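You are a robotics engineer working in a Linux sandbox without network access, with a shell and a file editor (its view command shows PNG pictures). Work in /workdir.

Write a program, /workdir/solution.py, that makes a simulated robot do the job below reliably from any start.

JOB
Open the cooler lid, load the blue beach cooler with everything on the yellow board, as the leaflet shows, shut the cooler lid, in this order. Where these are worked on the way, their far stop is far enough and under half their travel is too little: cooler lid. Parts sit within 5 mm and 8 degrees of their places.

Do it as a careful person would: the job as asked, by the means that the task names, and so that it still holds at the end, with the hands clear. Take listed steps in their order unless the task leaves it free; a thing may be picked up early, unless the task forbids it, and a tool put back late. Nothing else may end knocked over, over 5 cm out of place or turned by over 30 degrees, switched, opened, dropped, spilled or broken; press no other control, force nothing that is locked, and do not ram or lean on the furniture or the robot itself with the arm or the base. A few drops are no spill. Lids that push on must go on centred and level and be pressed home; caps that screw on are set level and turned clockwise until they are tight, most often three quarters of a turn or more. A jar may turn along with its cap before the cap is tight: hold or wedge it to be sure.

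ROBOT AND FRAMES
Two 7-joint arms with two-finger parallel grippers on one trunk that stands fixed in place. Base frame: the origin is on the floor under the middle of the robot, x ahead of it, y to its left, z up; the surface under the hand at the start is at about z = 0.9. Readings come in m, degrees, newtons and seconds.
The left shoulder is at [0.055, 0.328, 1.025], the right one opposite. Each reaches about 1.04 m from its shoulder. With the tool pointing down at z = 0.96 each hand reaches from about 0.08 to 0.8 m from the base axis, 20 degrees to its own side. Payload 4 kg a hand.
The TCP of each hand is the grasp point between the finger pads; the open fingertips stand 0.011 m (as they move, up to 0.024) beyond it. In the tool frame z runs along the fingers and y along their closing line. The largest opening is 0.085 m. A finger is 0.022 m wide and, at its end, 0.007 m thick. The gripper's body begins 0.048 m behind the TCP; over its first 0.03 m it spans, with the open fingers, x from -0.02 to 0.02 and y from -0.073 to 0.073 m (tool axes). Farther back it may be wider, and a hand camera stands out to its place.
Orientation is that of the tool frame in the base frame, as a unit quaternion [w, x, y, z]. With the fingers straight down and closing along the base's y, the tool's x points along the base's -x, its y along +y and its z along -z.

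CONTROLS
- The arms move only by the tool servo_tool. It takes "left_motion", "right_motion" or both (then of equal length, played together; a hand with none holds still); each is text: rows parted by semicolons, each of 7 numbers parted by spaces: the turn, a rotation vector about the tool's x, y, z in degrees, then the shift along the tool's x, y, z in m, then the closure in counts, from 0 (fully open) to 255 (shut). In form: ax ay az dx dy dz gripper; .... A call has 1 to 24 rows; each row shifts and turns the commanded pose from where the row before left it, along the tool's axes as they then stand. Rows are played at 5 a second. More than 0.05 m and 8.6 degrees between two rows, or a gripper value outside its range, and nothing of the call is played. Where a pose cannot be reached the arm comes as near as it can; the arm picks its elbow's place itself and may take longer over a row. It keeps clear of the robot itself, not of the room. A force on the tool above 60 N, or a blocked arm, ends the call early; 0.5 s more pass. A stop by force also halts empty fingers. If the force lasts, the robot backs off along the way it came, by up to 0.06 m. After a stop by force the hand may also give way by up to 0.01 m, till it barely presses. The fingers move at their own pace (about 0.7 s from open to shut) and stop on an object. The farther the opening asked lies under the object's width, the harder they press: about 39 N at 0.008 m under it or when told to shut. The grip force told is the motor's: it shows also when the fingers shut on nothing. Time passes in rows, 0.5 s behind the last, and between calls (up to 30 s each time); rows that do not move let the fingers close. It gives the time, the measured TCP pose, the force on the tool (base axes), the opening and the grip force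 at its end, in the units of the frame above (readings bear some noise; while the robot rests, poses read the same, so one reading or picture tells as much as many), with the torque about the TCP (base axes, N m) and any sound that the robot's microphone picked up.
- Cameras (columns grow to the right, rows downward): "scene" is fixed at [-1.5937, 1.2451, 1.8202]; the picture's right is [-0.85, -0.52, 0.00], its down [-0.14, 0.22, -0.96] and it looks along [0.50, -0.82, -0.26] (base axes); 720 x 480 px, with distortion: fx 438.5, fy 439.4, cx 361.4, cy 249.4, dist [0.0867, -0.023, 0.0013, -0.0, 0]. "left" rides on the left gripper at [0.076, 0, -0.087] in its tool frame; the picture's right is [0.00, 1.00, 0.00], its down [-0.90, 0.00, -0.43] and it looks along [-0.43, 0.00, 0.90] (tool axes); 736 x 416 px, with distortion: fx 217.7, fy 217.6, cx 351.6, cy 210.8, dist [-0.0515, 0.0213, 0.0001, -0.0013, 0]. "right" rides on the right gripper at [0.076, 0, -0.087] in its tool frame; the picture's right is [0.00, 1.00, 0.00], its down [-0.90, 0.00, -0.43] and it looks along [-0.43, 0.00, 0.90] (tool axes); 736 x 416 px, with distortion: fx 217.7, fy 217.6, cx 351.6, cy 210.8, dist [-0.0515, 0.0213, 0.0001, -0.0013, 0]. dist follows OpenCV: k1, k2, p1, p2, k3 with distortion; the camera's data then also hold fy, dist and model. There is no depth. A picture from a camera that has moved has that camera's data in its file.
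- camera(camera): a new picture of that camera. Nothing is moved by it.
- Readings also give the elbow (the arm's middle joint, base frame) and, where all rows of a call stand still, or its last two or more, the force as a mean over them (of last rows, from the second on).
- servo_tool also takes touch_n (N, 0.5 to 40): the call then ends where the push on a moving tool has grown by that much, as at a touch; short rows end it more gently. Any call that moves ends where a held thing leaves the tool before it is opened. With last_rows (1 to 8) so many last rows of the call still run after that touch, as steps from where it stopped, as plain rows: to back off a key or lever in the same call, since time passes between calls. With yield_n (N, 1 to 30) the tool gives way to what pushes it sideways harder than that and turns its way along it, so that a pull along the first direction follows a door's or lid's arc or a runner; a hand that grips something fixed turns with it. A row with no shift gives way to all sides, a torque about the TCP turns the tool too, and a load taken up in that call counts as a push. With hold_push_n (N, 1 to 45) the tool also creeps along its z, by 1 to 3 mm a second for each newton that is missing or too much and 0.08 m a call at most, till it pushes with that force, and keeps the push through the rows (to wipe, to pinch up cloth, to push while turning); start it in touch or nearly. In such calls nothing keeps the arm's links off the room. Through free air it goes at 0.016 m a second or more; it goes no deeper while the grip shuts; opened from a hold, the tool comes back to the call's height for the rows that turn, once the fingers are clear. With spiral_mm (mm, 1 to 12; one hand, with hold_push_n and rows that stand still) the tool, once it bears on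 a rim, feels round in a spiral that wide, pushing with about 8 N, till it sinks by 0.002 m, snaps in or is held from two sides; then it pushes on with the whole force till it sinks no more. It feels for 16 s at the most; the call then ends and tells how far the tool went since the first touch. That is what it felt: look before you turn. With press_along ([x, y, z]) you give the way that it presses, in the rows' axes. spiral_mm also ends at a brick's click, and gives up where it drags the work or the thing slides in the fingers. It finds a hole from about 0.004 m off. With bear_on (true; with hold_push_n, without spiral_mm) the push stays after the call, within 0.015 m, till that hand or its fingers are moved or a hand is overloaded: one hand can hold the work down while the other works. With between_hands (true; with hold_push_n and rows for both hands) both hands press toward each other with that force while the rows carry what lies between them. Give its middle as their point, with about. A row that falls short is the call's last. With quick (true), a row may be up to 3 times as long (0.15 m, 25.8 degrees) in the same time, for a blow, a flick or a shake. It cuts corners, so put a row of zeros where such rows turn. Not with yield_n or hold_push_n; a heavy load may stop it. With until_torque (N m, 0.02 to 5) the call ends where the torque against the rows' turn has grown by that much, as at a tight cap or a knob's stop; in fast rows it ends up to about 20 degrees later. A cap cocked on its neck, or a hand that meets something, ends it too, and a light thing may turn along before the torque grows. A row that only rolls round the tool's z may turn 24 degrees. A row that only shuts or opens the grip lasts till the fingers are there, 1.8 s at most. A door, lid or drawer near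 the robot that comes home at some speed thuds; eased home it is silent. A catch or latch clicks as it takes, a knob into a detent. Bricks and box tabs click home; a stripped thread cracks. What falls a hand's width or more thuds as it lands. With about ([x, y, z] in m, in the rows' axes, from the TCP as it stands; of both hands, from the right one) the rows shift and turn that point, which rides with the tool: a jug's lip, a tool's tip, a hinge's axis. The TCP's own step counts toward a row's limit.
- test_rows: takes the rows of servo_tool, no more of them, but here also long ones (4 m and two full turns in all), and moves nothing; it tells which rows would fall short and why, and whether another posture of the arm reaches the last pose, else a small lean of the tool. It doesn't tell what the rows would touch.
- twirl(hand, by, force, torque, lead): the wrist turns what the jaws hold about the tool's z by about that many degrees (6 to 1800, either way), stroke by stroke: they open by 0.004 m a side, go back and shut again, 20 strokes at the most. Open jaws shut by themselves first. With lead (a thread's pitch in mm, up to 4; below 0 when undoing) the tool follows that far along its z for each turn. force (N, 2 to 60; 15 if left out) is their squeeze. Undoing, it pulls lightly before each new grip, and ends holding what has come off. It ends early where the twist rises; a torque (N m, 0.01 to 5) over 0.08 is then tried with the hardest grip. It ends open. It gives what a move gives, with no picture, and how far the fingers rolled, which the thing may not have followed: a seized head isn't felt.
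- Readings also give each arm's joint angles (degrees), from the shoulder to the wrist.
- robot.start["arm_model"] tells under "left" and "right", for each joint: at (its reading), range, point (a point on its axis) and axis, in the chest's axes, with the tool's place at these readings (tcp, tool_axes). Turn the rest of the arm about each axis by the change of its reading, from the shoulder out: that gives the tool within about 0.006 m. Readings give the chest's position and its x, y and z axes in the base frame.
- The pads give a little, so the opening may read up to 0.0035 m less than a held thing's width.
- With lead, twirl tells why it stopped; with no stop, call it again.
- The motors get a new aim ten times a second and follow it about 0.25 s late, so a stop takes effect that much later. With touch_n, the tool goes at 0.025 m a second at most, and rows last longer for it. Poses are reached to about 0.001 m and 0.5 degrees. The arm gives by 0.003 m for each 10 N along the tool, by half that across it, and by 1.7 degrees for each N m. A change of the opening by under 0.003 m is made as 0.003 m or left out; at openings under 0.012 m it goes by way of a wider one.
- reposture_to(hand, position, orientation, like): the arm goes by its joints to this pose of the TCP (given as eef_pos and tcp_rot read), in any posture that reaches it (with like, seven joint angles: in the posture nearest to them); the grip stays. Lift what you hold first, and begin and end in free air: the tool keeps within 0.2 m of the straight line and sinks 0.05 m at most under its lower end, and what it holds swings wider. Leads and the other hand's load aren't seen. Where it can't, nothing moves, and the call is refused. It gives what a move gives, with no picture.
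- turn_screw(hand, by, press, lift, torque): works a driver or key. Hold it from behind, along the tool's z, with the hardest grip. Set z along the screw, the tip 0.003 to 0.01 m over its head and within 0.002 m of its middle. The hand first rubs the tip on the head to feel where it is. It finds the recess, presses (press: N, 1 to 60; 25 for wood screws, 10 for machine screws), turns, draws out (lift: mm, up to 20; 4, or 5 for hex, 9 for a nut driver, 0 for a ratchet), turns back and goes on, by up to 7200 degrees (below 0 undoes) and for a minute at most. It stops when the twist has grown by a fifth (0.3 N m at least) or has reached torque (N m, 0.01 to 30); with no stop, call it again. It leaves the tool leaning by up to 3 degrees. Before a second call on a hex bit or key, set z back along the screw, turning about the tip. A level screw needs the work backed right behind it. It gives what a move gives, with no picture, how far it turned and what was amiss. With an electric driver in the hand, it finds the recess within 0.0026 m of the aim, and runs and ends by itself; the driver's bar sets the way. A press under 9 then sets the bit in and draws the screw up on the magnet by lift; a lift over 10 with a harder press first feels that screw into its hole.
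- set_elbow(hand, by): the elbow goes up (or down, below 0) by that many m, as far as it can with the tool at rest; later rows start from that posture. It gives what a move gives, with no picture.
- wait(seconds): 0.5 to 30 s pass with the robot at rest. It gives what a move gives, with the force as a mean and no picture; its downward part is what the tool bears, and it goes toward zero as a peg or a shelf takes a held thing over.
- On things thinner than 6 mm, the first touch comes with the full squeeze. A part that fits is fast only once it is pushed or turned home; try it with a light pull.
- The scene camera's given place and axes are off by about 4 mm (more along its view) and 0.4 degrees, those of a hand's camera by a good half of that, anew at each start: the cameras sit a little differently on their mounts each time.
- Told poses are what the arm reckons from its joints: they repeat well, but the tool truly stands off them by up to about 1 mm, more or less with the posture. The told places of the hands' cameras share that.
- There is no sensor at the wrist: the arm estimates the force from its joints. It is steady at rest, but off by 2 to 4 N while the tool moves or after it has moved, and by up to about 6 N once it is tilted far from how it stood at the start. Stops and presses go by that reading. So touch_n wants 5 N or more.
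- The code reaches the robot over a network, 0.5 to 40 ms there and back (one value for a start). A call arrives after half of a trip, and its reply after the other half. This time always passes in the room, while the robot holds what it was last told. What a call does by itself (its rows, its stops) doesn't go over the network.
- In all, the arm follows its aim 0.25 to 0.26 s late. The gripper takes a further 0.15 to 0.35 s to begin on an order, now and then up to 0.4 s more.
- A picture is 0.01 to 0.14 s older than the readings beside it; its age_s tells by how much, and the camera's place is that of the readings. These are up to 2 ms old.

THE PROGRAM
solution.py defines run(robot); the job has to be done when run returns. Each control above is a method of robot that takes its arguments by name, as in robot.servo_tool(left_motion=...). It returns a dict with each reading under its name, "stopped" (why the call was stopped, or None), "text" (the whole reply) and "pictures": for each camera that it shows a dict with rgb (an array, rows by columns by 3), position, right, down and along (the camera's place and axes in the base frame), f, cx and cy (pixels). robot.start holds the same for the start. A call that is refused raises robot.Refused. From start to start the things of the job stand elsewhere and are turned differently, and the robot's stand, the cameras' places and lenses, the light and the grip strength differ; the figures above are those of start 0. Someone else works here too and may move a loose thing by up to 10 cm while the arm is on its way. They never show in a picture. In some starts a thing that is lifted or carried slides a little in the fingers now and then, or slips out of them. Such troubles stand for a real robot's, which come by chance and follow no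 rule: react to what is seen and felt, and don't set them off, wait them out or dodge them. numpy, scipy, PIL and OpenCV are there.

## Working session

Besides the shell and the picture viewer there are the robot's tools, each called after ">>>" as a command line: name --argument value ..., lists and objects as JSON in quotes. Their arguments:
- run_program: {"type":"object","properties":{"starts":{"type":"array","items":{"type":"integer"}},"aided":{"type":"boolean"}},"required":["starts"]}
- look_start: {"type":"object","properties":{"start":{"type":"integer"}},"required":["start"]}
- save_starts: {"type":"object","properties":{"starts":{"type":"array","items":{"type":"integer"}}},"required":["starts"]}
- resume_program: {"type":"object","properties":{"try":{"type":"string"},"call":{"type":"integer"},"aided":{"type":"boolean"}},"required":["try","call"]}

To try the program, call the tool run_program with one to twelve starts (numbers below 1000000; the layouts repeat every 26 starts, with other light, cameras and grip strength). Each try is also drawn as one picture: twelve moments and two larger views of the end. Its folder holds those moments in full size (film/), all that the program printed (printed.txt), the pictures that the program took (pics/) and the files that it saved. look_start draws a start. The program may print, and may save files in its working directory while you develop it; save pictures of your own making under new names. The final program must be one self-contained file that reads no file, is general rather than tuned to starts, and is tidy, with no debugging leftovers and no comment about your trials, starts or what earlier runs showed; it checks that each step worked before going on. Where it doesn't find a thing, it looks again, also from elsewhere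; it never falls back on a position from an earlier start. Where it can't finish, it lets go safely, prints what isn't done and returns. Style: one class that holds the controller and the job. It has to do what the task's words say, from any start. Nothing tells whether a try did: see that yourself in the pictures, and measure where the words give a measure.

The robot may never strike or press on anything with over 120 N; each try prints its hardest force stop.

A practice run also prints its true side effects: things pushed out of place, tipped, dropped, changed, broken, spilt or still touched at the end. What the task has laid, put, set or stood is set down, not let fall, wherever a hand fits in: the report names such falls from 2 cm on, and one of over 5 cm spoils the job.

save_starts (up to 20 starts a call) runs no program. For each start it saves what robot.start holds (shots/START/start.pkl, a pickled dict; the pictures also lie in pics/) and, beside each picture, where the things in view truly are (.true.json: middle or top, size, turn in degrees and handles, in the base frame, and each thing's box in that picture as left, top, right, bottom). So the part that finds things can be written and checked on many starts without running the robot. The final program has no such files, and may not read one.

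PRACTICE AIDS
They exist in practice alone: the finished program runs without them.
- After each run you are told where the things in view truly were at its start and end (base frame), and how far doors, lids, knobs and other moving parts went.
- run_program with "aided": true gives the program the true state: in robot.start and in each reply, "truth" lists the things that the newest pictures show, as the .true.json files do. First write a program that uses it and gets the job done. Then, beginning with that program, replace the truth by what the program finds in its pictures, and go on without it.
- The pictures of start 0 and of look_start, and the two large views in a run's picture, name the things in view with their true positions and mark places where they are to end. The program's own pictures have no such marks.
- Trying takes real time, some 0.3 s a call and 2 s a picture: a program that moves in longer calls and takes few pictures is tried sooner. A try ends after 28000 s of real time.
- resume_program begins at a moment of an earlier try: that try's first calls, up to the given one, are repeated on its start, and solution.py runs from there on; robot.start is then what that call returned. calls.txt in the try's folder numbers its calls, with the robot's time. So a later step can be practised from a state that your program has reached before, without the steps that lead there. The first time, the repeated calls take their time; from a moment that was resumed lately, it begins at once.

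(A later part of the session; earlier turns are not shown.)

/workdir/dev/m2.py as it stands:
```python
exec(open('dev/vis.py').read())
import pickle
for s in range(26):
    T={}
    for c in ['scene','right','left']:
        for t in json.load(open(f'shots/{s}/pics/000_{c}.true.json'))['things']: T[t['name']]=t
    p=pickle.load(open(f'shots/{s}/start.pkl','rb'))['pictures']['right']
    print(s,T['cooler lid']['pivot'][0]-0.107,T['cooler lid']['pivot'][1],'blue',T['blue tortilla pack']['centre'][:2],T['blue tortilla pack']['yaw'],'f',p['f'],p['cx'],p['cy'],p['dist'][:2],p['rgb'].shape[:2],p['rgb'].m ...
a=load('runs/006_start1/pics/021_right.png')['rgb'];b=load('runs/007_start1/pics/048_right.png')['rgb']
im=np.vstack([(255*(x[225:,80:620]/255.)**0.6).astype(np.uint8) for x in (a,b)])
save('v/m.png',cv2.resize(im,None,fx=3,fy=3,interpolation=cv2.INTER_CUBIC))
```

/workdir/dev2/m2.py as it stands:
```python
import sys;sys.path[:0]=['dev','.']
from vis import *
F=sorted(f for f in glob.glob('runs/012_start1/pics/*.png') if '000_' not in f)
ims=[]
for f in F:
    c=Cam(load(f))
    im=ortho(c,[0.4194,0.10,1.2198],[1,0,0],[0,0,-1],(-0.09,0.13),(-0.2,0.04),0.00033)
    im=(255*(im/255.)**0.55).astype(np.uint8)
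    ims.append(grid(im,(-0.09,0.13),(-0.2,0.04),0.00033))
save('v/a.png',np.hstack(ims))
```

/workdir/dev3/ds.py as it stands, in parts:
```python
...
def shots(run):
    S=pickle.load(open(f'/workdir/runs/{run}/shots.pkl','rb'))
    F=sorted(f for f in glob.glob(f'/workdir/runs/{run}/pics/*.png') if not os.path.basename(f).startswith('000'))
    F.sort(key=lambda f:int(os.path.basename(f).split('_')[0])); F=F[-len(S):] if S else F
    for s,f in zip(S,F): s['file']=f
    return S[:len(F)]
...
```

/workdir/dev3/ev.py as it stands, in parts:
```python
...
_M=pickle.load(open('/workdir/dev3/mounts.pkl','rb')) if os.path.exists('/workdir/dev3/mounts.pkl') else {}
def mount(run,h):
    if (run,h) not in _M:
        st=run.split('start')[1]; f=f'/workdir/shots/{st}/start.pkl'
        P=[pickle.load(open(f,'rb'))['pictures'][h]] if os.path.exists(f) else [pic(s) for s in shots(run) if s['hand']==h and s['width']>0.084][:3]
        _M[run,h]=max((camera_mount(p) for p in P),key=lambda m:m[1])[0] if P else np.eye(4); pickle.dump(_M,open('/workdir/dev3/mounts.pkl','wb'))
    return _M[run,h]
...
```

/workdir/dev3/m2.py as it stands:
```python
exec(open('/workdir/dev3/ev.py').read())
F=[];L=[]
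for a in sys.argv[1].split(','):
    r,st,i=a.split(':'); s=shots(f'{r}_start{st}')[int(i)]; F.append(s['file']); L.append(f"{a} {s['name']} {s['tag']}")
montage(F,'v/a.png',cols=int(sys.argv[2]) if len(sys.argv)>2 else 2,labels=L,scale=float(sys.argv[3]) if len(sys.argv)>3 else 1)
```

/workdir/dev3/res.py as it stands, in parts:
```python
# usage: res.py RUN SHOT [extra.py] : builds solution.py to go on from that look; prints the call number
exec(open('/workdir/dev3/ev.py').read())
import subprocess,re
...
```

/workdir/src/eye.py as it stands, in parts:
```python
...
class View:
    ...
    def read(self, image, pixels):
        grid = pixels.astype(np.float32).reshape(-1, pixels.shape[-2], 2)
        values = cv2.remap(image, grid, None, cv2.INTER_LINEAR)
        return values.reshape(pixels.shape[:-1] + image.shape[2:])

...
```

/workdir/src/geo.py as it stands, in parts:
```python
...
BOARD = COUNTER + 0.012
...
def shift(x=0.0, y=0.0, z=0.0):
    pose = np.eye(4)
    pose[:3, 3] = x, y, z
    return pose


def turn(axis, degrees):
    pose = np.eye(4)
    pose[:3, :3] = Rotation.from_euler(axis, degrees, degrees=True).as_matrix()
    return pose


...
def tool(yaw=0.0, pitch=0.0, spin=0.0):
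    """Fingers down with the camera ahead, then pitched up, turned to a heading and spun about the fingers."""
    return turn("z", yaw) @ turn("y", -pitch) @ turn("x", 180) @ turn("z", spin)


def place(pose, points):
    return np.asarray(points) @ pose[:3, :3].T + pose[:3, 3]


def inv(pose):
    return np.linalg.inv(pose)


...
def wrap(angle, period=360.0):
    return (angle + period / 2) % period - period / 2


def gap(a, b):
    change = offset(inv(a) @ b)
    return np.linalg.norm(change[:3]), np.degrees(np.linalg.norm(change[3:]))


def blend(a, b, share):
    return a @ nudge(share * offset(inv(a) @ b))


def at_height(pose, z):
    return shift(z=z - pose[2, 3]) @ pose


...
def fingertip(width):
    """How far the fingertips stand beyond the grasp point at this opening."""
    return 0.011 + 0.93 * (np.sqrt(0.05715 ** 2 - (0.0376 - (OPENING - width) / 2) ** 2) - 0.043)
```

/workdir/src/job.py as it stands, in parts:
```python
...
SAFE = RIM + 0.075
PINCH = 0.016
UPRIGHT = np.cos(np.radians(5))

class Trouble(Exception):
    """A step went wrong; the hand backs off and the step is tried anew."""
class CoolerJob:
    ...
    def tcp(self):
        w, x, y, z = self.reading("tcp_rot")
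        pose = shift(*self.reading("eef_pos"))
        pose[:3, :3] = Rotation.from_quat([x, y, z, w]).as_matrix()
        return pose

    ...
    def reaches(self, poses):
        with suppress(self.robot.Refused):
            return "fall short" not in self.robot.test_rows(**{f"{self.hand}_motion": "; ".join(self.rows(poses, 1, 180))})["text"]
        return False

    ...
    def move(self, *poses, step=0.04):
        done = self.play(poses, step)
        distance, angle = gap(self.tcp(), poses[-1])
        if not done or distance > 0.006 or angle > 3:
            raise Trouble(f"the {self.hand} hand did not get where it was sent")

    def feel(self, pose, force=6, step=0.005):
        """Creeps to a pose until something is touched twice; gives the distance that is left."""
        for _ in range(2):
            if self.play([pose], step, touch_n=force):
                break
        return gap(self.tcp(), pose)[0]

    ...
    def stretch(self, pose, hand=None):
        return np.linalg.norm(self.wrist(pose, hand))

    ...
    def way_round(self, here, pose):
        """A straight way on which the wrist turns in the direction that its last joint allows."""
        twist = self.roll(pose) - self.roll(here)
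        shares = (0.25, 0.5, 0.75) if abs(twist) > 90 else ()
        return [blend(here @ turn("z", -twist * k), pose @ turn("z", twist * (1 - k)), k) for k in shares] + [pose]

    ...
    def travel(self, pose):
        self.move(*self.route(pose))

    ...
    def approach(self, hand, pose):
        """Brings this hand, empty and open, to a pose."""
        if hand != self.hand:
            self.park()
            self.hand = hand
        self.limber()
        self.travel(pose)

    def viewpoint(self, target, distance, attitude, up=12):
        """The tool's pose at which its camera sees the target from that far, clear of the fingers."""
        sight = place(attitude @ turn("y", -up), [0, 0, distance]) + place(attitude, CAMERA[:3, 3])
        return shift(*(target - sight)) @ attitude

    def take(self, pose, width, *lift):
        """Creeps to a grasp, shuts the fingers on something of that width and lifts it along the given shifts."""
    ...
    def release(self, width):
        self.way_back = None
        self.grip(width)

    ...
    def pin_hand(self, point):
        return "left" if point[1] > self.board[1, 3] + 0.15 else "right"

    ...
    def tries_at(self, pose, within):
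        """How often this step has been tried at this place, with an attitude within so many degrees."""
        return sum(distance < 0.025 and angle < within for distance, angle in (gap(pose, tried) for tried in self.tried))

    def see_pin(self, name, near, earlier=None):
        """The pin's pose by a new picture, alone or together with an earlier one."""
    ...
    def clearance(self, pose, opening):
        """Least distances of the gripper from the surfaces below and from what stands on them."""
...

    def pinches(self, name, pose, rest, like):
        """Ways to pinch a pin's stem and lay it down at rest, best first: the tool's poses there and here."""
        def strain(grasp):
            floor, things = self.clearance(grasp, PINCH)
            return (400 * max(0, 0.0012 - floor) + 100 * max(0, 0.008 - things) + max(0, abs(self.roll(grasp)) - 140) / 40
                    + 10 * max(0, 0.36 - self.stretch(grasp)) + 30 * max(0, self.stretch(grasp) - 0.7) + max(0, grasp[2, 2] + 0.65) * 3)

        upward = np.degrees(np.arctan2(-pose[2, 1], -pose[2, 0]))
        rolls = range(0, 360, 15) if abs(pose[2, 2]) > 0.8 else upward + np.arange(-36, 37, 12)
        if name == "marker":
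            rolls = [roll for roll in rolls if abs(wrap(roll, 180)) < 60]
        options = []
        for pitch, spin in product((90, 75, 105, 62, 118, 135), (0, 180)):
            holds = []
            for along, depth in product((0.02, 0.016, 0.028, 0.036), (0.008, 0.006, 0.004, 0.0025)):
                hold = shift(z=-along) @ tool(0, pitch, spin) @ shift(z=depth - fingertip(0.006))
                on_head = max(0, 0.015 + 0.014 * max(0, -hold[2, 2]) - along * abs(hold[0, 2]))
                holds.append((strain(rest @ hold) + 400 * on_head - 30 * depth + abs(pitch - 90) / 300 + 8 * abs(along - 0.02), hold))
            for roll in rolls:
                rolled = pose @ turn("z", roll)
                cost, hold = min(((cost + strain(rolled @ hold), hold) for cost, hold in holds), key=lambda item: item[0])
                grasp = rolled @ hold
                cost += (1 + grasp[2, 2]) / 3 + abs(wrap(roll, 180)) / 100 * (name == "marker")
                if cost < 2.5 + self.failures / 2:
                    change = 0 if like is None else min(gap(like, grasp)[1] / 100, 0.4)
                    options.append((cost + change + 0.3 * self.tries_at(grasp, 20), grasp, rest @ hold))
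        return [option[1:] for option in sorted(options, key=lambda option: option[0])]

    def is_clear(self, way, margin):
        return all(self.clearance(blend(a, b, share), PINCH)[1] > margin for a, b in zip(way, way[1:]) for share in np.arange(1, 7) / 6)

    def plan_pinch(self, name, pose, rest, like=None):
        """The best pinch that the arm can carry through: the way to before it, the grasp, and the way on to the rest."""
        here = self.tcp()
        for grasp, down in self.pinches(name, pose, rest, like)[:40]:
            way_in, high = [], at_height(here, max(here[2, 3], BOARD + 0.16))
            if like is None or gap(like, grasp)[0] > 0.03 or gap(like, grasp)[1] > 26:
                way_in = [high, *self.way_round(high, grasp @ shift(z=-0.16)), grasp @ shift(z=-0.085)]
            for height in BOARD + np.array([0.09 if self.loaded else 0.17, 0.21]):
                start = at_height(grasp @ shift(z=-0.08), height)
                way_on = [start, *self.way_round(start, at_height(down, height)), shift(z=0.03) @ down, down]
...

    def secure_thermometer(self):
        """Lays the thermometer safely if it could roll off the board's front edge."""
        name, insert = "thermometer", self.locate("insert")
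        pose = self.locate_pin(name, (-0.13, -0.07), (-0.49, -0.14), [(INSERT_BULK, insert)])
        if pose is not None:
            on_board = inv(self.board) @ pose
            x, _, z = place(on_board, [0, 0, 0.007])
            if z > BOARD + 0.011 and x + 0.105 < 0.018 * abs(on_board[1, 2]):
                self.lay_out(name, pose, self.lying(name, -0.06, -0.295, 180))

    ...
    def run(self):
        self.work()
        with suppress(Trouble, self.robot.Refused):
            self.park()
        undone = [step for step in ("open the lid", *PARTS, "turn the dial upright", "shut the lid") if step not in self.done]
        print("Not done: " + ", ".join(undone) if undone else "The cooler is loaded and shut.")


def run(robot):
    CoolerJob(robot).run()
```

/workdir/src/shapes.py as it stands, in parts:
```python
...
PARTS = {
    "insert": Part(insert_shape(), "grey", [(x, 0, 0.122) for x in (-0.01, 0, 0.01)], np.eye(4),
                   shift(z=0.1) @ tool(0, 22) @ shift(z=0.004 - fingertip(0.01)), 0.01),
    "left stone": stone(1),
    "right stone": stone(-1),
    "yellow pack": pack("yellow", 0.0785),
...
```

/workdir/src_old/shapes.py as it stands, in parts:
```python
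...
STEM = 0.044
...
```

```bash
cd /workdir && python3 dev3/m2.py 037:61:33,037:61:38,037:61:41,037:61:24 2; awk '$1>555 && $1<625' runs/037_start61/log.txt | cut -c1-200 | grep -v LOOK | tail -22
```

```text
 576.3      locate thermometer [0.422, -0.466, 0.941] 46.0 180 err [ 2.3 -1.5 -0.3] -1
 579.6 move travel r [ 0.359 -0.407  1.097] e [-0.3  0.3 -0.1] F [-2.1, -0.1, 3.1] w 0.0853 0.0 J [-57 -18 -43 112   3  62  15] 
 579.6      pin thermometer [0.422, -0.466, 0.941] 46.0 180 err [ 2.4 -1.7 -0.4] -1
 586.3 move lay_out r [ 0.424 -0.394  1.038] e [ 0.1 -0.3  0.6] F [-2.3, -2.2, 2.3] w 0.0157 0.0 J [-15  26 -53 103  53  97  38] 
 586.3      pin thermometer [0.422, -0.466, 0.941] 46.0 180 err [ 1.2 -1.5 -0.5] -2
 589.6 move lay_out r [ 0.422 -0.431  0.998] e [-0.2  0.4  0.5] F [0.4, -0.2, 1.6] w 0.0157 0.0 J [-19  28 -51 110  57  89  34] 
 591.5 feel take r [ 0.422 -0.452  0.977] e [ 0.   0.  -0.9] F [-1.1, -0.8, 3.2] w 0.0157 0.1 J [-21  29 -49 113  60  85  33] 
 592.6 grip take r [ 0.422 -0.452  0.976] e [ 0.1 -0.3  0.2] F [-1.1, -1.2, 3.4] w 0.0061 27.1 J [-21  29 -49 113  60  85  33] 
 593.9 move take r [ 0.422 -0.453  1.016] e [-0.2  0.6  0.1] F [-0.8, 0.1, 0.6] w 0.0061 27.3 J [-23  25 -52 110  57  88  39] 
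 600.3 move lay_out r [ 0.43  -0.032  0.975] e [-0.2  0.3 -0.7] F [-3.1, -1.2, 1.0] w 0.0061 27.5 J [  51   50  -13   59   36  109 -145] 
 601.5 feel lay_out r [ 0.43  -0.032  0.945] e [-0.5  0.3 26.3] F [-3.4, -0.9, 1.7] w 0.0061 27.6 J [  51   51  -13   60   36  108 -145] stopped in row 3 (right hand): the force on the tool changed by
 602.7 feel lay_out r [ 0.43  -0.032  0.945] e [ 0.4  0.5 25.8] F [-2.8, -0.4, 0.5] w 0.0061 27.2 J [  51   51  -13   60   36  108 -145] stopped in row 3 (right hand): the force on the tool changed by
 604.0 grip release r [ 0.43  -0.032  0.971] e [0. 0. 0.] F [-2.8, -0.3, 0.7] w 0.0299 0.0 J [  51   51  -13   60   36  108 -145] 
 604.7 move lay_out r [ 0.43  -0.032  0.985] e [-0.6 -0.5 -0. ] F [-2.5, -0.1, -0.2] w 0.0299 0.1 J [  51   50  -13   59   36  110 -144] 
 606.0 move lay_out r [ 0.43  -0.032  1.065] e [ 0.5 -0.   0.6] F [-2.4, -1.5, -0.1] w 0.0299 0.0 J [  56   46    0   49   32  117 -132] 
 608.2 unwind limber r [ 0.35 -0.28  1.26] e [  80.1  247.1 -153.4] F [-1.1, -1.8, 0.6] w 0.0853 0.1 J [  74   52   58   44    1  118 -106]  right hand out of reach, approached as far as the arm can: 
 610.7 unwind limber r [ 0.43  -0.033  1.22 ] e [ 0.6 -0.1  0.4] F [-2.0, -1.7, -0.3] w 0.0853 0.1 J [  80   19   57   60  -10   95 -105] 
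 620.8 move travel r [ 0.437 -0.193  1.045] e [ 0.4 -0.5 -0.9] F [0.1, 1.0, 1.8] w 0.0853 0.1 J [ -6  13   0 102 -37  73 110] 
 620.8      pin thermometer [0.437, -0.085, 0.941] -116.0 180 err [ 1.4  1.5 -0.9] -1
 620.8 TROUBLE did not stay []
 623.3 back_off back_off r [ 0.437 -0.193  1.14 ] e [-0.3 -0.3  1.3] F [0.8, 1.2, -0.6] w 0.0853 0.0 J [ -6   9   0  89 -35  87 100] 
 624.0 grip back_off r [ 0.437 -0.194  1.141] e [ 0.   0.  -0.6] F [0.8, 1.2, -0.6] w 0.0853 0.1 J [ -6   9   0  89 -35  87 100] 
```

View /workdir/v/a.png

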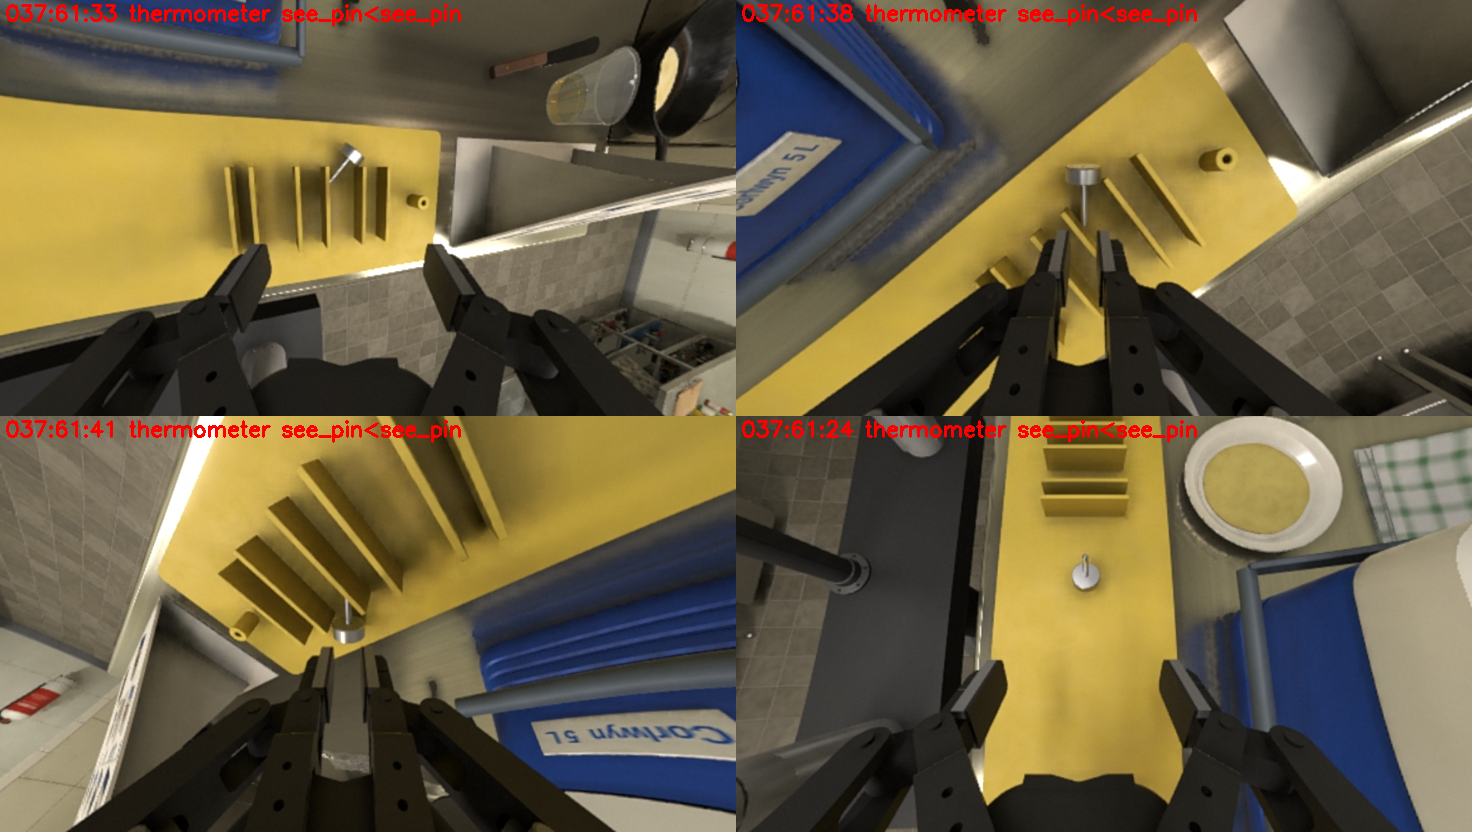

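```bash
cd /workdir && python3 - <<'E'
p='src/job.py'; s=open(p).read()
old=s[s.index("    def pinches(self"):s.index("    def secure_thermometer(self")]
new='''    def pinches(self, name, pose, rest, like):
        """Ways to pinch a pin and lay it down at rest, best first: the tool's poses there and here, and the width held."""
        def strain(grasp, width):
            floor, things = self.clearance(grasp, width + 0.01)
            return (400 * max(0, 0.0012 - floor) + 100 * max(0, 0.008 - things) + max(0, abs(self.roll(grasp)) - 140) / 40
                    + 10 * max(0, 0.36 - self.stretch(grasp)) + 30 * max(0, self.stretch(grasp) - 0.7) + max(0, grasp[2, 2] + 0.65) * 3)

        part, upward = PARTS[name], np.degrees(np.arctan2(-pose[2, 1], -pose[2, 0]))
        rolls = range(0, 360, 15) if abs(pose[2, 2]) > 0.8 else upward + np.arange(-36, 37, 12)
        if name == "marker":
            rolls = [roll for roll in rolls if abs(wrap(roll, 180)) < 60]
        places = [(-along, STEM) for along in (0.02, 0.016, 0.028, 0.036)] + [(part.head / 2, part.width)]
        options = []
        for pitch, spin in product((90, 75, 105, 62, 118, 135), (0, 180)):
            holds = []
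            for (along, width), depth in product(places, (0.008, 0.006, 0.004, 0.0025)):
                hold = shift(z=along) @ tool(0, pitch, spin) @ shift(z=depth - fingertip(width))
                on_head = max(0, 0.015 + 0.014 * max(0, -hold[2, 2]) + along * abs(hold[0, 2])) if along < 0 else 0.001
                cost = strain(rest @ hold, width) + 400 * on_head - 30 * depth + abs(pitch - 90) / 300 + 8 * abs(along + 0.02)
                holds.append((cost, hold, width))
            for roll in rolls:
                rolled, aslant = pose @ turn("z", roll), abs(wrap(roll, 180)) * (name == "marker")
                cost, hold, width = min(((cost + strain(rolled @ hold, width) + aslant * (width + 0.004), hold, width)
                                         for cost, hold, width in holds), key=lambda item: item[0])
                grasp = rolled @ hold
                cost += (1 + grasp[2, 2]) / 3
                if cost < 2.5 + self.failures / 2:
                    change = 0 if like is None else min(gap(like, grasp)[1] / 100, 0.4)
                    options.append((cost + change + 0.3 * self.tries_at(grasp, 20), grasp, rest @ hold, width))
        return [option[1:] for option in sorted(options, key=lambda option: option[0])]

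    def is_clear(self, way, margin):
        poses = [blend(a, b, share) for a, b in zip(way, way[1:]) for share in np.arange(1, 7) / 6]
        return all(self.clearance(pose, self.width)[1] > margin for pose in poses)

    def plan_pinch(self, name, pose, rest, like=None):
        """The best pinch that the arm can carry through: the way to before it, the grasp, its width and the way on to the rest."""
        here = self.tcp()
        for grasp, down, width in self.pinches(name, pose, rest, like)[:40]:
            way_in, high, self.width = [], at_height(here, max(here[2, 3], BOARD + 0.16)), width + 0.01
            if like is None or gap(like, grasp)[0] > 0.03 or gap(like, grasp)[1] > 26:
                way_in = [high, *self.way_round(high, grasp @ shift(z=-0.16)), grasp @ shift(z=-0.085)]
            for height in BOARD + np.array([0.09 if self.loaded else 0.17, 0.21]):
                start = at_height(grasp @ shift(z=-0.08), height)
                way_on = [start, *self.way_round(start, at_height(down, height)), shift(z=0.03) @ down, down]
                if (self.is_clear([*way_in, grasp @ shift(z=-0.05)], 0) and self.is_clear(way_on[:-2], 0.004)
                        and self.reaches([*way_in, grasp @ shift(z=-0.05), grasp, *way_on, shift(z=0.12) @ down])):
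                    return way_in, grasp, width, way_on
        raise Trouble(f"the {name} lies where the {self.hand} hand cannot get at it")

    def lay_out(self, name, pose, rest):
        """Pinches a pin, by its stem if there is room, and lays it down again as given."""
        hand = self.pin_hand(pose[:3, 3])
        if self.failures % 2 and abs(pose[1, 3]) < 0.2:
            hand = "left" if hand == "right" else "right"
        lean = 20 if hand == "right" and pose[1, 3] > self.board[1, 3] - 0.15 else -20
        self.tried.append(pose)
        self.approach(hand, self.viewpoint([*pose[:2, 3], BOARD + 0.02], 0.28, turn("x", lean) @ tool(0, 15)))
        pose, view = self.see_pin(name, pose)
        self.overview = None
        way_in, grasp, width, way_on = self.plan_pinch(name, pose, rest)
        try:
            for _ in range(3):
                self.move(*way_in)
                pose, _ = self.see_pin(name, pose, view)
                way_in, grasp, width, way_on = self.plan_pinch(name, pose, rest, grasp)
                if not way_in:
                    break
        finally:
            self.tried.append(grasp)
        self.move(*way_in, grasp @ shift(z=-0.05), grasp @ shift(z=-0.03))
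        roofed = self.clearance(shift(z=0.04) @ grasp, width)[1] < 0.004
        self.take(grasp, width, shift(*(-0.04 * grasp[:3, 2])) if roofed else shift(z=0.04))
        self.move(*way_on[:-1])
        self.feel(way_on[-1], step=0.003)
        self.release(width + 0.024)
        self.move(shift(z=0.04) @ way_on[-1], step=0.02)
        self.move(shift(z=0.12) @ way_on[-1])

'''
s=s.replace(old,new).replace("PINCH = 0.016\n","STEM = 0.006\n")
open(p,'w').write(s)
E
grep -n PINCH src/*.py; cat > dev3/q3.py <<'E'
exec(open('/workdir/dev3/ev.py').read())
import os
F=sorted(glob.glob(f'/workdir/runs/{sys.argv[1]}/pics/*.png'))
S=shots(sys.argv[1]); s=S[int(sys.argv[2])]; print(s['time'],s['file'])
for l in open(f'/workdir/runs/{sys.argv[1]}/calls.txt'):
    if 'camera' in l and f"{s['time']:.1f}" in l: print(l[:100])
E
python3 dev3/q3.py 037_start61 31
python3 - <<'E'
p='/workdir/dev3/ev.py'; s=open(p).read()
s=s.replace("    if (run,h) not in _M:\n","    run=next((r for r,k in _M if k==h and r.split('start')[1]==run.split('start')[1] and not np.allclose(_M[r,k],np.eye(4))),run)\n    if (run,h) not in _M:\n")
open(p,'w').write(s)
E
(echo 'NAME,SEED,COUNT="thermometer",3,16'; cat dev3/x6.py) > dev3/_x.py; python3 dev3/res.py 037_start61 31 dev3/_x.py
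```

```text
714.4 /workdir/runs/037_start61/pics/436_right.png
388 714.4 s camera

1442 lines
/workdir/runs/037_start61/pics/436_right.png 714.4 practice<run
388 714.4 s camera
```

>>> resume_program --try "037_start61" --call 388 --aided true

```text
start 61: the program ran to its end; ended at 1292 s after 317 calls; force stops 0; side effects: none; picture: runs/038_start61/film.png
truly, at the start (base frame, m): cooler lid middle [0.703, -0.255, 1.078], turned to -0.0 degrees (shut 0.0, open 108.0); cooler insert middle [0.416, -0.183, 0.973], turned 95.0 degrees; warming stone middle [0.436, 0.012, 0.965], turned -90.0 degrees; warming stone middle [0.433, -0.348, 0.965], turned -90.0 degrees; yellow tortilla pack middle [0.433, -0.423, 0.965], turned -90.0 degrees; blue tortilla pack middle [0.437, 0.167, 0.965], turned -90.0 degrees; red tortilla pack middle [0.432, -0.503, 0.965], turned -90.0 degrees; green tortilla pack middle [0.436, 0.087, 0.965], turned -90.0 degrees; table marker middle [0.355, 0.265, 0.918], turned -75.0 degrees; cooler handle middle [0.607, -0.255, 1.0], turned to 112.0 degrees (shut 112.0, open 0.0); yellow parts board middle [0.434, -0.168, 0.922], turned -90.0 degrees; dial middle [0.64, 0.29, 0.948], turned to 0.0 degrees (shut 0.0, open 355.0); kitchen timer middle [0.64, 0.29, 0.917], turned -100.0 degrees; beach cooler middle [0.705, -0.255, 0.982], turned -90.0 degrees; middle drawer middle [0.469, -0.368, 0.754], slid to 0.0 (shut 0.0, open 0.38)
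truly, at the end (base frame, m): cooler lid middle [0.861, -0.258, 1.166], turned to 108.0 degrees (shut 0.0, open 108.0); cooler insert middle [0.709, -0.258, 0.979], turned 90.0 degrees; warming stone middle [0.71, -0.149, 0.991], turned -90.0 degrees; warming stone middle [0.71, -0.368, 0.991], turned -90.0 degrees; yellow tortilla pack middle [0.711, -0.179, 0.991], turned -90.0 degrees; blue tortilla pack middle [0.71, -0.223, 0.991], turned -90.0 degrees; red tortilla pack middle [0.71, -0.293, 0.991], turned -90.0 degrees; green tortilla pack middle [0.707, -0.337, 0.991], turned -90.0 degrees; dial thermometer middle [0.417, -0.382, 0.923], turned 128.0 degrees; table marker middle [0.355, 0.265, 0.918], turned -75.0 degrees; dial middle [0.64, 0.29, 0.948], turned to 0.0 degrees (shut 0.0, open 355.0); kitchen timer middle [0.64, 0.29, 0.917], turned -100.0 degrees
truly, parts that move: cooler lid turns from 0 (shut) to 108 (open) degrees: -0 at the start, -0 to 108 on the way, 108 at the end; cooler handle turns from 112 (shut) to 0 (open) degrees: 112 at the start, 112 to 112 on the way, 112 at the end; dial turns from 0 (shut) to 355 (open) degrees: 0 at the start, 0 to 0 on the way, 0 at the end; middle drawer slides from 0 (shut) to 380 (open) mm: 0 at the start, 0 to 0 on the way, 0 at the end; press lever turns from 0 (shut) to 183 (open) degrees: 183 at the start, 183 to 183 on the way, 183 at the end; left drawer slides from 0 (shut) to 380 (open) mm: 0 at the start, 0 to 0 on the way, 0 at the end
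ok 0 0 48
  dropped [([-0.042, -0.146, 0.921], 169.0, 73)]
thermometer: the fingers met something on their way
   at 814 shot 9 lay_out>take
thermometer: the fingers met something on their way
   at 834 shot 12 lay_out>take
thermometer: the fingers met something on their way
   at 854 shot 15 lay_out>take
thermometer: the fingers met something on their way
   at 878 shot 18 lay_out>take
ok 1 4 157
  dropped [([0.025, -0.272, 0.948], 58.0, 123)]
ok 2 0 53
  dropped [([-0.018, -0.214, 0.921], 127.0, 73)]
thermometer: the thermometer lies where the right hand cannot get at it
   at 1091 shot 39 lay_out>plan_pinch
thermometer: the thermometer lies where the right hand cannot get at it
   at 1100 shot 41 lay_out>plan_pinch
thermometer: the fingers met something on their way
   at 1121 shot 44 lay_out>take
thermometer: the fingers met something on their way
   at 1140 shot 47 lay_out>take
thermometer: the fingers met something on their way
   at 1188 shot 55 lay_out>take
thermometer: the fingers met something on their way
   at 1236 shot 63 lay_out>take
1265 OFF locate thermometer [-41. 684.  13.] 36
1268 OFF pin thermometer [-55. 697.  -1.] 0
1275 OFF pin thermometer [-55. 689.   5.] 17
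thermometer: the fingers did not close on the part
   at 1281 shot 71 lay_out>take
FAILED 3
```

```bash
cd /workdir && python3 dev3/m2.py 038:61:8,038:61:9,038:61:39,038:61:44 2; grep -A1 "feel take" runs/038_start61/log.txt | cut -c1-130 | grep feel
```

```text
 733.8 feel take r [ 0.513 -0.484  0.965] e [-0.4 -0.7  0.3] F [-3.7, 0.7, 0.8] w 0.0159 0.0 J [-14  20 -24 118  72  50  59] 
 784.1 feel take r [ 0.434 -0.057  0.94 ] e [-0.3 -0.1  0.3] F [-0.1, -1.0, 2.4] w 0.0159 0.1 J [  23   28  -20   91   11   63 -12
 813.0 feel take r [ 0.388 -0.313  0.943] e [-1.8  2.2 15.7] F [-1.0, 0.3, 3.3] w 0.0157 0.1 J [-30  11 -51 118  25  55 -10] stopp
 813.9 feel take r [ 0.388 -0.313  0.943] e [-1.5  2.1 15.8] F [-0.5, -0.1, 2.5] w 0.0157 0.0 J [-30  11 -50 118  25  55 -10] stop
 833.1 feel take r [ 0.389 -0.315  0.942] e [-2.3  3.4 17.1] F [-2.6, -0.7, 1.8] w 0.0157 0.1 J [-26  10 -45 118  23  54  -4] stop
 834.0 feel take r [ 0.389 -0.315  0.942] e [-2.   3.3 17.1] F [-2.4, -0.8, 1.7] w 0.0157 0.0 J [-26  10 -45 118  23  54  -4] stop
 852.6 feel take r [ 0.392 -0.321  0.943] e [ 2.6 -5.  28. ] F [-1.5, -0.1, 2.0] w 0.0159 0.0 J [-32  16 -30 106  -2  66  35] stop
 853.6 feel take r [ 0.392 -0.321  0.943] e [ 2.5 -5.1 28. ] F [-1.8, -0.8, 1.3] w 0.0159 0.1 J [-32  16 -30 106  -2  66  35] stop
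 877.0 feel take r [ 0.392 -0.322  0.942] e [ 3.4 -6.3 29.4] F [-0.8, -1.8, 2.1] w 0.0159 0.0 J [ -20   14  -14  107   -7   66 -13
 878.0 feel take r [ 0.392 -0.322  0.942] e [ 3.4 -6.3 29.4] F [-1.3, -2.2, 0.9] w 0.0159 0.1 J [ -20   14  -14  107   -7   66 -13
 935.3 feel take r [ 0.414 -0.296  0.948] e [ 0.  -0.8 -1.1] F [-2.4, -0.9, 1.6] w 0.042 0.0 J [ 37  21  17 107  18  65 -11] 
 976.0 feel take r [ 0.435 -0.065  0.944] e [ 0.1 -0.4 -0.1] F [-0.7, -0.2, 2.4] w 0.0159 0.2 J [  22   27  -19   92   10   62 -12
1017.7 feel take r [ 0.467 -0.457  0.979] e [ 0.5  1.  -0.2] F [-0.6, -1.8, 1.6] w 0.0165 0.2 J [-21  18  -8  98   7  62 118] 
1065.4 feel take r [ 0.434 -0.056  0.941] e [-0.2 -0.6 -0.1] F [-1.5, -1.0, 0.4] w 0.0159 0.1 J [  23   28  -20   92   10   62 -12
1120.1 feel take r [ 0.439 -0.387  0.95 ] e [-1.1 -0.1 17. ] F [-1.0, -0.9, 1.8] w 0.042 0.9 J [-10  14  -2 106   1  58  -4] stopp
1121.1 feel take r [ 0.439 -0.387  0.95 ] e [-1.2  0.  17.1] F [-1.6, -0.9, 1.3] w 0.042 0.0 J [-10  14  -2 106   1  58  -4] stopp
1139.6 feel take r [ 0.44  -0.387  0.95 ] e [-0.5 -0.3 16.7] F [-1.6, -0.6, 3.2] w 0.042 0.0 J [-10  14  -1 106   0  59  -4] stopp
1140.5 feel take r [ 0.44  -0.387  0.95 ] e [-0.6 -0.2 16.7] F [-1.6, -0.6, 2.5] w 0.042 0.0 J [-10  14  -1 106   0  59  -4] stopp
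1187.4 feel take r [ 0.414 -0.386  0.943] e [-1.1 -4.7 22.6] F [-1.2, 0.9, 3.0] w 0.0157 0.1 J [  5  14  30 110 -20  63  26] stopp
1188.3 feel take r [ 0.414 -0.386  0.943] e [-1.1 -4.8 22.6] F [-1.2, 1.2, 2.3] w 0.0157 0.0 J [  5  14  30 110 -20  63  26] stopp
1234.5 feel take r [ 0.415 -0.377  0.943] e [ 0.6  6.5 28.4] F [-3.0, -0.6, 3.1] w 0.0157 0.0 J [  9  12   7 109  11  60 -23] stop
1235.5 feel take r [ 0.415 -0.377  0.943] e [ 0.5  6.6 28.4] F [-2.6, -0.1, 2.7] w 0.0157 0.1 J [  9  12   7 109  11  60 -23] stop
1278.9 feel take l [0.362 0.316 0.943] e [-0.9 -0.8  0.2] F [0.5, 0.4, 0.6] w 0.0165 0.0 J [ 13   9  29 121 -22  57 119] 
```

View /workdir/v/a.png

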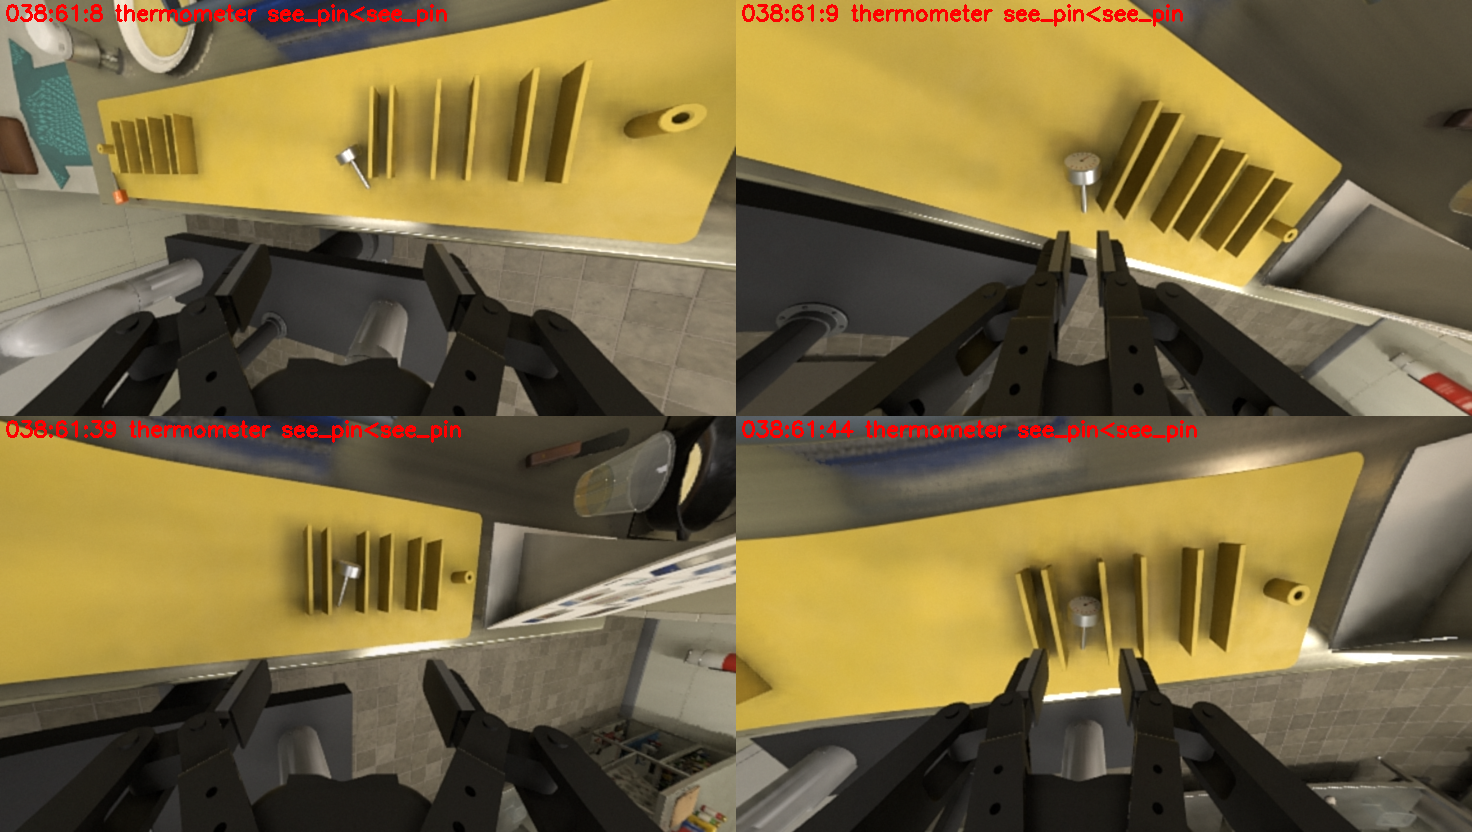

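```bash
cd /workdir && python3 - <<'E'
p='src/job.py'; s=open(p).read()
s=s.replace("""            return (400 * max(0, 0.0012 - floor) + 100 * max(0, 0.008 - things) + max(0, abs(self.roll(grasp)) - 140) / 40
                    + 10 * max(0, 0.36 - self.stretch(grasp)) + 30 * max(0, self.stretch(grasp) - 0.7) + max(0, grasp[2, 2] + 0.65) * 3)
""","""            excesses = (0.0012 - floor, 0.008 - things, 0.002 - things, abs(self.roll(grasp)) - 140, grasp[2, 2] + 0.65,
                        0.36 - self.stretch(grasp), self.stretch(grasp) - 0.7)
            return np.maximum(excesses, 0) @ (400, 100, 400, 0.025, 3, 10, 30)
""")
s=s.replace("if cost < 2.5 + self.failures / 2:","if cost < 2.5 + self.failures / 4:")
s=s.replace("""                    return way_in, grasp, width, way_on
        raise Trouble(f"the {name} lies where the {self.hand} hand cannot get at it")
""",'''                    return way_in, grasp, width, way_on
        return None

    def rake(self, head):
        """Pushes a pin that lies between the empty holders out along its lane, with shut fingers."""
        x, y, _ = place(inv(self.board), head)
        lane = min(LANES, key=lambda lane: abs(lane - y))
        if self.loaded and -0.07 < x < 0.06 and abs(lane - y) < 0.02:
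            start, end = (self.board @ shift(along, lane, BOARD + 0.003 + fingertip(0)) @ tool(90) for along in (x - 0.07, 0.051))
            self.width = 0.0
            self.travel(shift(z=0.045) @ start)
            if self.feel(start) < 0.005:
                self.feel(end)
''')
old=s[s.index("        self.overview = None\n        way_in, grasp, width, way_on = self.plan_pinch"):s.index("        roofed = ")]
new='''        self.overview = grasp = None
        try:
            for _ in range(4):
                plan = self.plan_pinch(name, pose, rest, grasp)
                if plan is None:
                    self.rake(place(pose, [0, 0, PARTS[name].head / 2]))
                    raise Trouble(f"the {name} lay where the {self.hand} hand could not get at it")
                way_in, grasp, width, way_on = plan
                if not way_in:
                    break
                self.move(*way_in)
                pose, _ = self.see_pin(name, pose, view)
        finally:
            self.tried += [] if grasp is None else [grasp]
        self.move(grasp @ shift(z=-0.05), grasp @ shift(z=-0.03))
'''
s=s.replace(old,new)
s=s.replace("STEM = 0.006\n","STEM = 0.006\nLANES = [side * y for side in (1, -1) for y in (0.15, 0.2145, 0.255, 0.295, 0.335, 0.378)]\n")
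open(p,'w').write(s)
E
(echo 'NAME,SEED,COUNT="thermometer",4,16'; cat dev3/x6.py) > dev3/_x.py; python3 dev3/res.py 038_start61 37 dev3/_x.py
```

```text
1458 lines
/workdir/runs/038_start61/pics/640_right.png 1080.3 practice<run
583 1080.3 s camera
```

>>> resume_program --try "038_start61" --call 583 --aided true

```text
start 61: the program ran to its end; ended at 2333 s after 643 calls; force stops 0; side effects: none; picture: runs/039_start61/film.png
truly, at the start (base frame, m): cooler lid middle [0.703, -0.255, 1.078], turned to -0.0 degrees (shut 0.0, open 108.0); cooler insert middle [0.416, -0.183, 0.973], turned 95.0 degrees; warming stone middle [0.436, 0.012, 0.965], turned -90.0 degrees; warming stone middle [0.433, -0.348, 0.965], turned -90.0 degrees; yellow tortilla pack middle [0.433, -0.423, 0.965], turned -90.0 degrees; blue tortilla pack middle [0.437, 0.167, 0.965], turned -90.0 degrees; red tortilla pack middle [0.432, -0.503, 0.965], turned -90.0 degrees; green tortilla pack middle [0.436, 0.087, 0.965], turned -90.0 degrees; table marker middle [0.355, 0.265, 0.918], turned -75.0 degrees; cooler handle middle [0.607, -0.255, 1.0], turned to 112.0 degrees (shut 112.0, open 0.0); yellow parts board middle [0.434, -0.168, 0.922], turned -90.0 degrees; dial middle [0.64, 0.29, 0.948], turned to 0.0 degrees (shut 0.0, open 355.0); kitchen timer middle [0.64, 0.29, 0.917], turned -100.0 degrees; beach cooler middle [0.705, -0.255, 0.982], turned -90.0 degrees; middle drawer middle [0.469, -0.368, 0.754], slid to 0.0 (shut 0.0, open 0.38)
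truly, at the end (base frame, m): cooler lid middle [0.861, -0.258, 1.166], turned to 108.0 degrees (shut 0.0, open 108.0); cooler insert middle [0.709, -0.258, 0.979], turned 90.0 degrees; warming stone middle [0.71, -0.149, 0.991], turned -90.0 degrees; warming stone middle [0.71, -0.368, 0.991], turned -90.0 degrees; yellow tortilla pack middle [0.711, -0.179, 0.991], turned -90.0 degrees; blue tortilla pack middle [0.71, -0.223, 0.991], turned -90.0 degrees; red tortilla pack middle [0.71, -0.293, 0.991], turned -90.0 degrees; green tortilla pack middle [0.707, -0.337, 0.991], turned -90.0 degrees; dial thermometer middle [0.805, -0.673, 0.916], turned 158.0 degrees; table marker middle [0.354, 0.266, 0.918], turned -73.0 degrees; dial middle [0.64, 0.29, 0.948], turned to 0.0 degrees (shut 0.0, open 355.0); kitchen timer middle [0.64, 0.29, 0.917], turned -100.0 degrees
truly, parts that move: cooler lid turns from 0 (shut) to 108 (open) degrees: -0 at the start, -0 to 108 on the way, 108 at the end; cooler handle turns from 112 (shut) to 0 (open) degrees: 112 at the start, 112 to 112 on the way, 112 at the end; dial turns from 0 (shut) to 355 (open) degrees: 0 at the start, 0 to 0 on the way, 0 at the end; middle drawer slides from 0 (shut) to 380 (open) mm: 0 at the start, 0 to 0 on the way, 0 at the end; press lever turns from 0 (shut) to 183 (open) degrees: 183 at the start, 183 to 183 on the way, 183 at the end; left drawer slides from 0 (shut) to 380 (open) mm: 0 at the start, 0 to 0 on the way, 0 at the end; right drawer slides from 0 (shut) to 380 (open) mm: 0 at the start, 0 to 0 on the way, 0 at the end; kitchen scale tare button slides from 0 (shut) to 2 (open) mm: -0 at the start, -0 to -0 on the way, -0 at the end
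thermometer: the thermometer lay where the right hand could not get at it
   at 1106 shot 1 lay_out
thermometer: did not stay
   at 1166 shot 5 
ok 0 2 136
  dropped [([0.139, -0.28, 0.914], 104.0, 90)]
1286 OFF locate thermometer [-200.  751.    6.] -17
1290 OFF pin thermometer [-222.  718.   13.] -33
thermometer: the thermometer is no longer where it was
   at 1295 shot 20 lay_out>see_pin>see_pin
1331 OFF locate thermometer [-199.  748.   12.] 0
1336 OFF pin thermometer [-201.  753.    0.] -32
1342 OFF pin thermometer [-202.  760.    7.] -17
thermometer: the fingers did not close on the part
   at 1348 shot 28 lay_out>take
1386 OFF locate thermometer [-180. -199.    1.] -32
1394 OFF pin thermometer [-201. -229.   -0.] 0
thermometer: the thermometer lay where the right hand could not get at it
   at 1394 shot 35 lay_out
ok 1 3 206
  dropped [([0.04, -0.214, 0.939], 34.0, 180)]
ok 2 0 54
  dropped [([0.028, -0.387, 0.939], -139.0, 180)]
ok 3 0 49
  dropped [([0.077, -0.227, 0.939], -23.0, 180)]
ok 4 0 52
  dropped [([0.071, -0.329, 0.939], 8.0, 180)]
ok 5 0 58
  dropped [([-0.016, -0.214, 0.939], 76.0, 180)]
ok 6 0 50
  dropped [([0.001, -0.272, 0.948], -178.0, 123)]
ok 7 0 47
  dropped [([0.372, -0.502, 0.914], 158.0, 90)]
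thermometer: the fingers did not close on the part
   at 2058 shot 98 lay_out>take
2091 OFF locate thermometer [-431.  975.    7.] -16
2095 OFF pin thermometer [-453.  944.   13.] -32
thermometer: the thermometer is no longer where it was
   at 2101 shot 106 lay_out>see_pin>see_pin
thermometer: the thermometer is no longer where it was
   at 2149 shot 114 lay_out>see_pin>see_pin
thermometer: not found
   at 2191 shot 120 
thermometer: the thermometer is no longer where it was
   at 2235 shot 128 lay_out>see_pin>see_pin
2266 OFF locate thermometer [-199.  282.    9.] 21
2274 OFF pin thermometer [-192.  201.    9.] 22
thermometer: the thermometer is no longer where it was
   at 2281 shot 136 lay_out>see_pin>see_pin
thermometer: the thermometer is no longer where it was
   at 2322 shot 144 lay_out>see_pin>see_pin
FAILED 8
```

```bash
cd /workdir && grep -n "LOOK" runs/033_start64/log.txt | tail -14 | cut -c1-90; (echo 'NAME,SEED,COUNT="marker",5,16'; cat dev3/x6.py) > dev3/_x.py; i=$(grep "LOOK.*marker" runs/033_start64/log.txt | head -1 | awk '{print $3}'); python3 dev3/res.py 033_start64 $i dev3/_x.py
```

```text
258: 367.1   LOOK 44 turn the dial upright see_dial<see_dial
267: 377.1   LOOK 45 turn the dial upright see_dial<see_dial
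276: 387.2   LOOK 46 turn the dial upright see_dial<see_dial
285: 396.3   LOOK 47 turn the dial upright see_dial<see_dial
288: 397.5   LOOK 48 turn the dial upright see_dial<see_dial
293: 404.6   LOOK 49 marker locate_pin<locate_pin
296: 407.4   LOOK 50 marker see_pin<see_pin
299: 413.6   LOOK 51 marker see_pin<see_pin
312: 441.2   LOOK 52 marker see_pin<see_pin
315: 445.0   LOOK 53 marker see_pin<see_pin
322: 459.3   LOOK 54 marker aim<aim
334: 476.0   LOOK 55 marker look_inside<is_loaded
338: 488.8   LOOK 56 shut the lid lid_angle<lid_angle
355: 512.5   LOOK 57 shut the lid lid_angle<lid_angle
1458 lines
/workdir/runs/033_start64/pics/276_left.png 404.6 locate_pin<locate_pin
240 404.6 s camera
```

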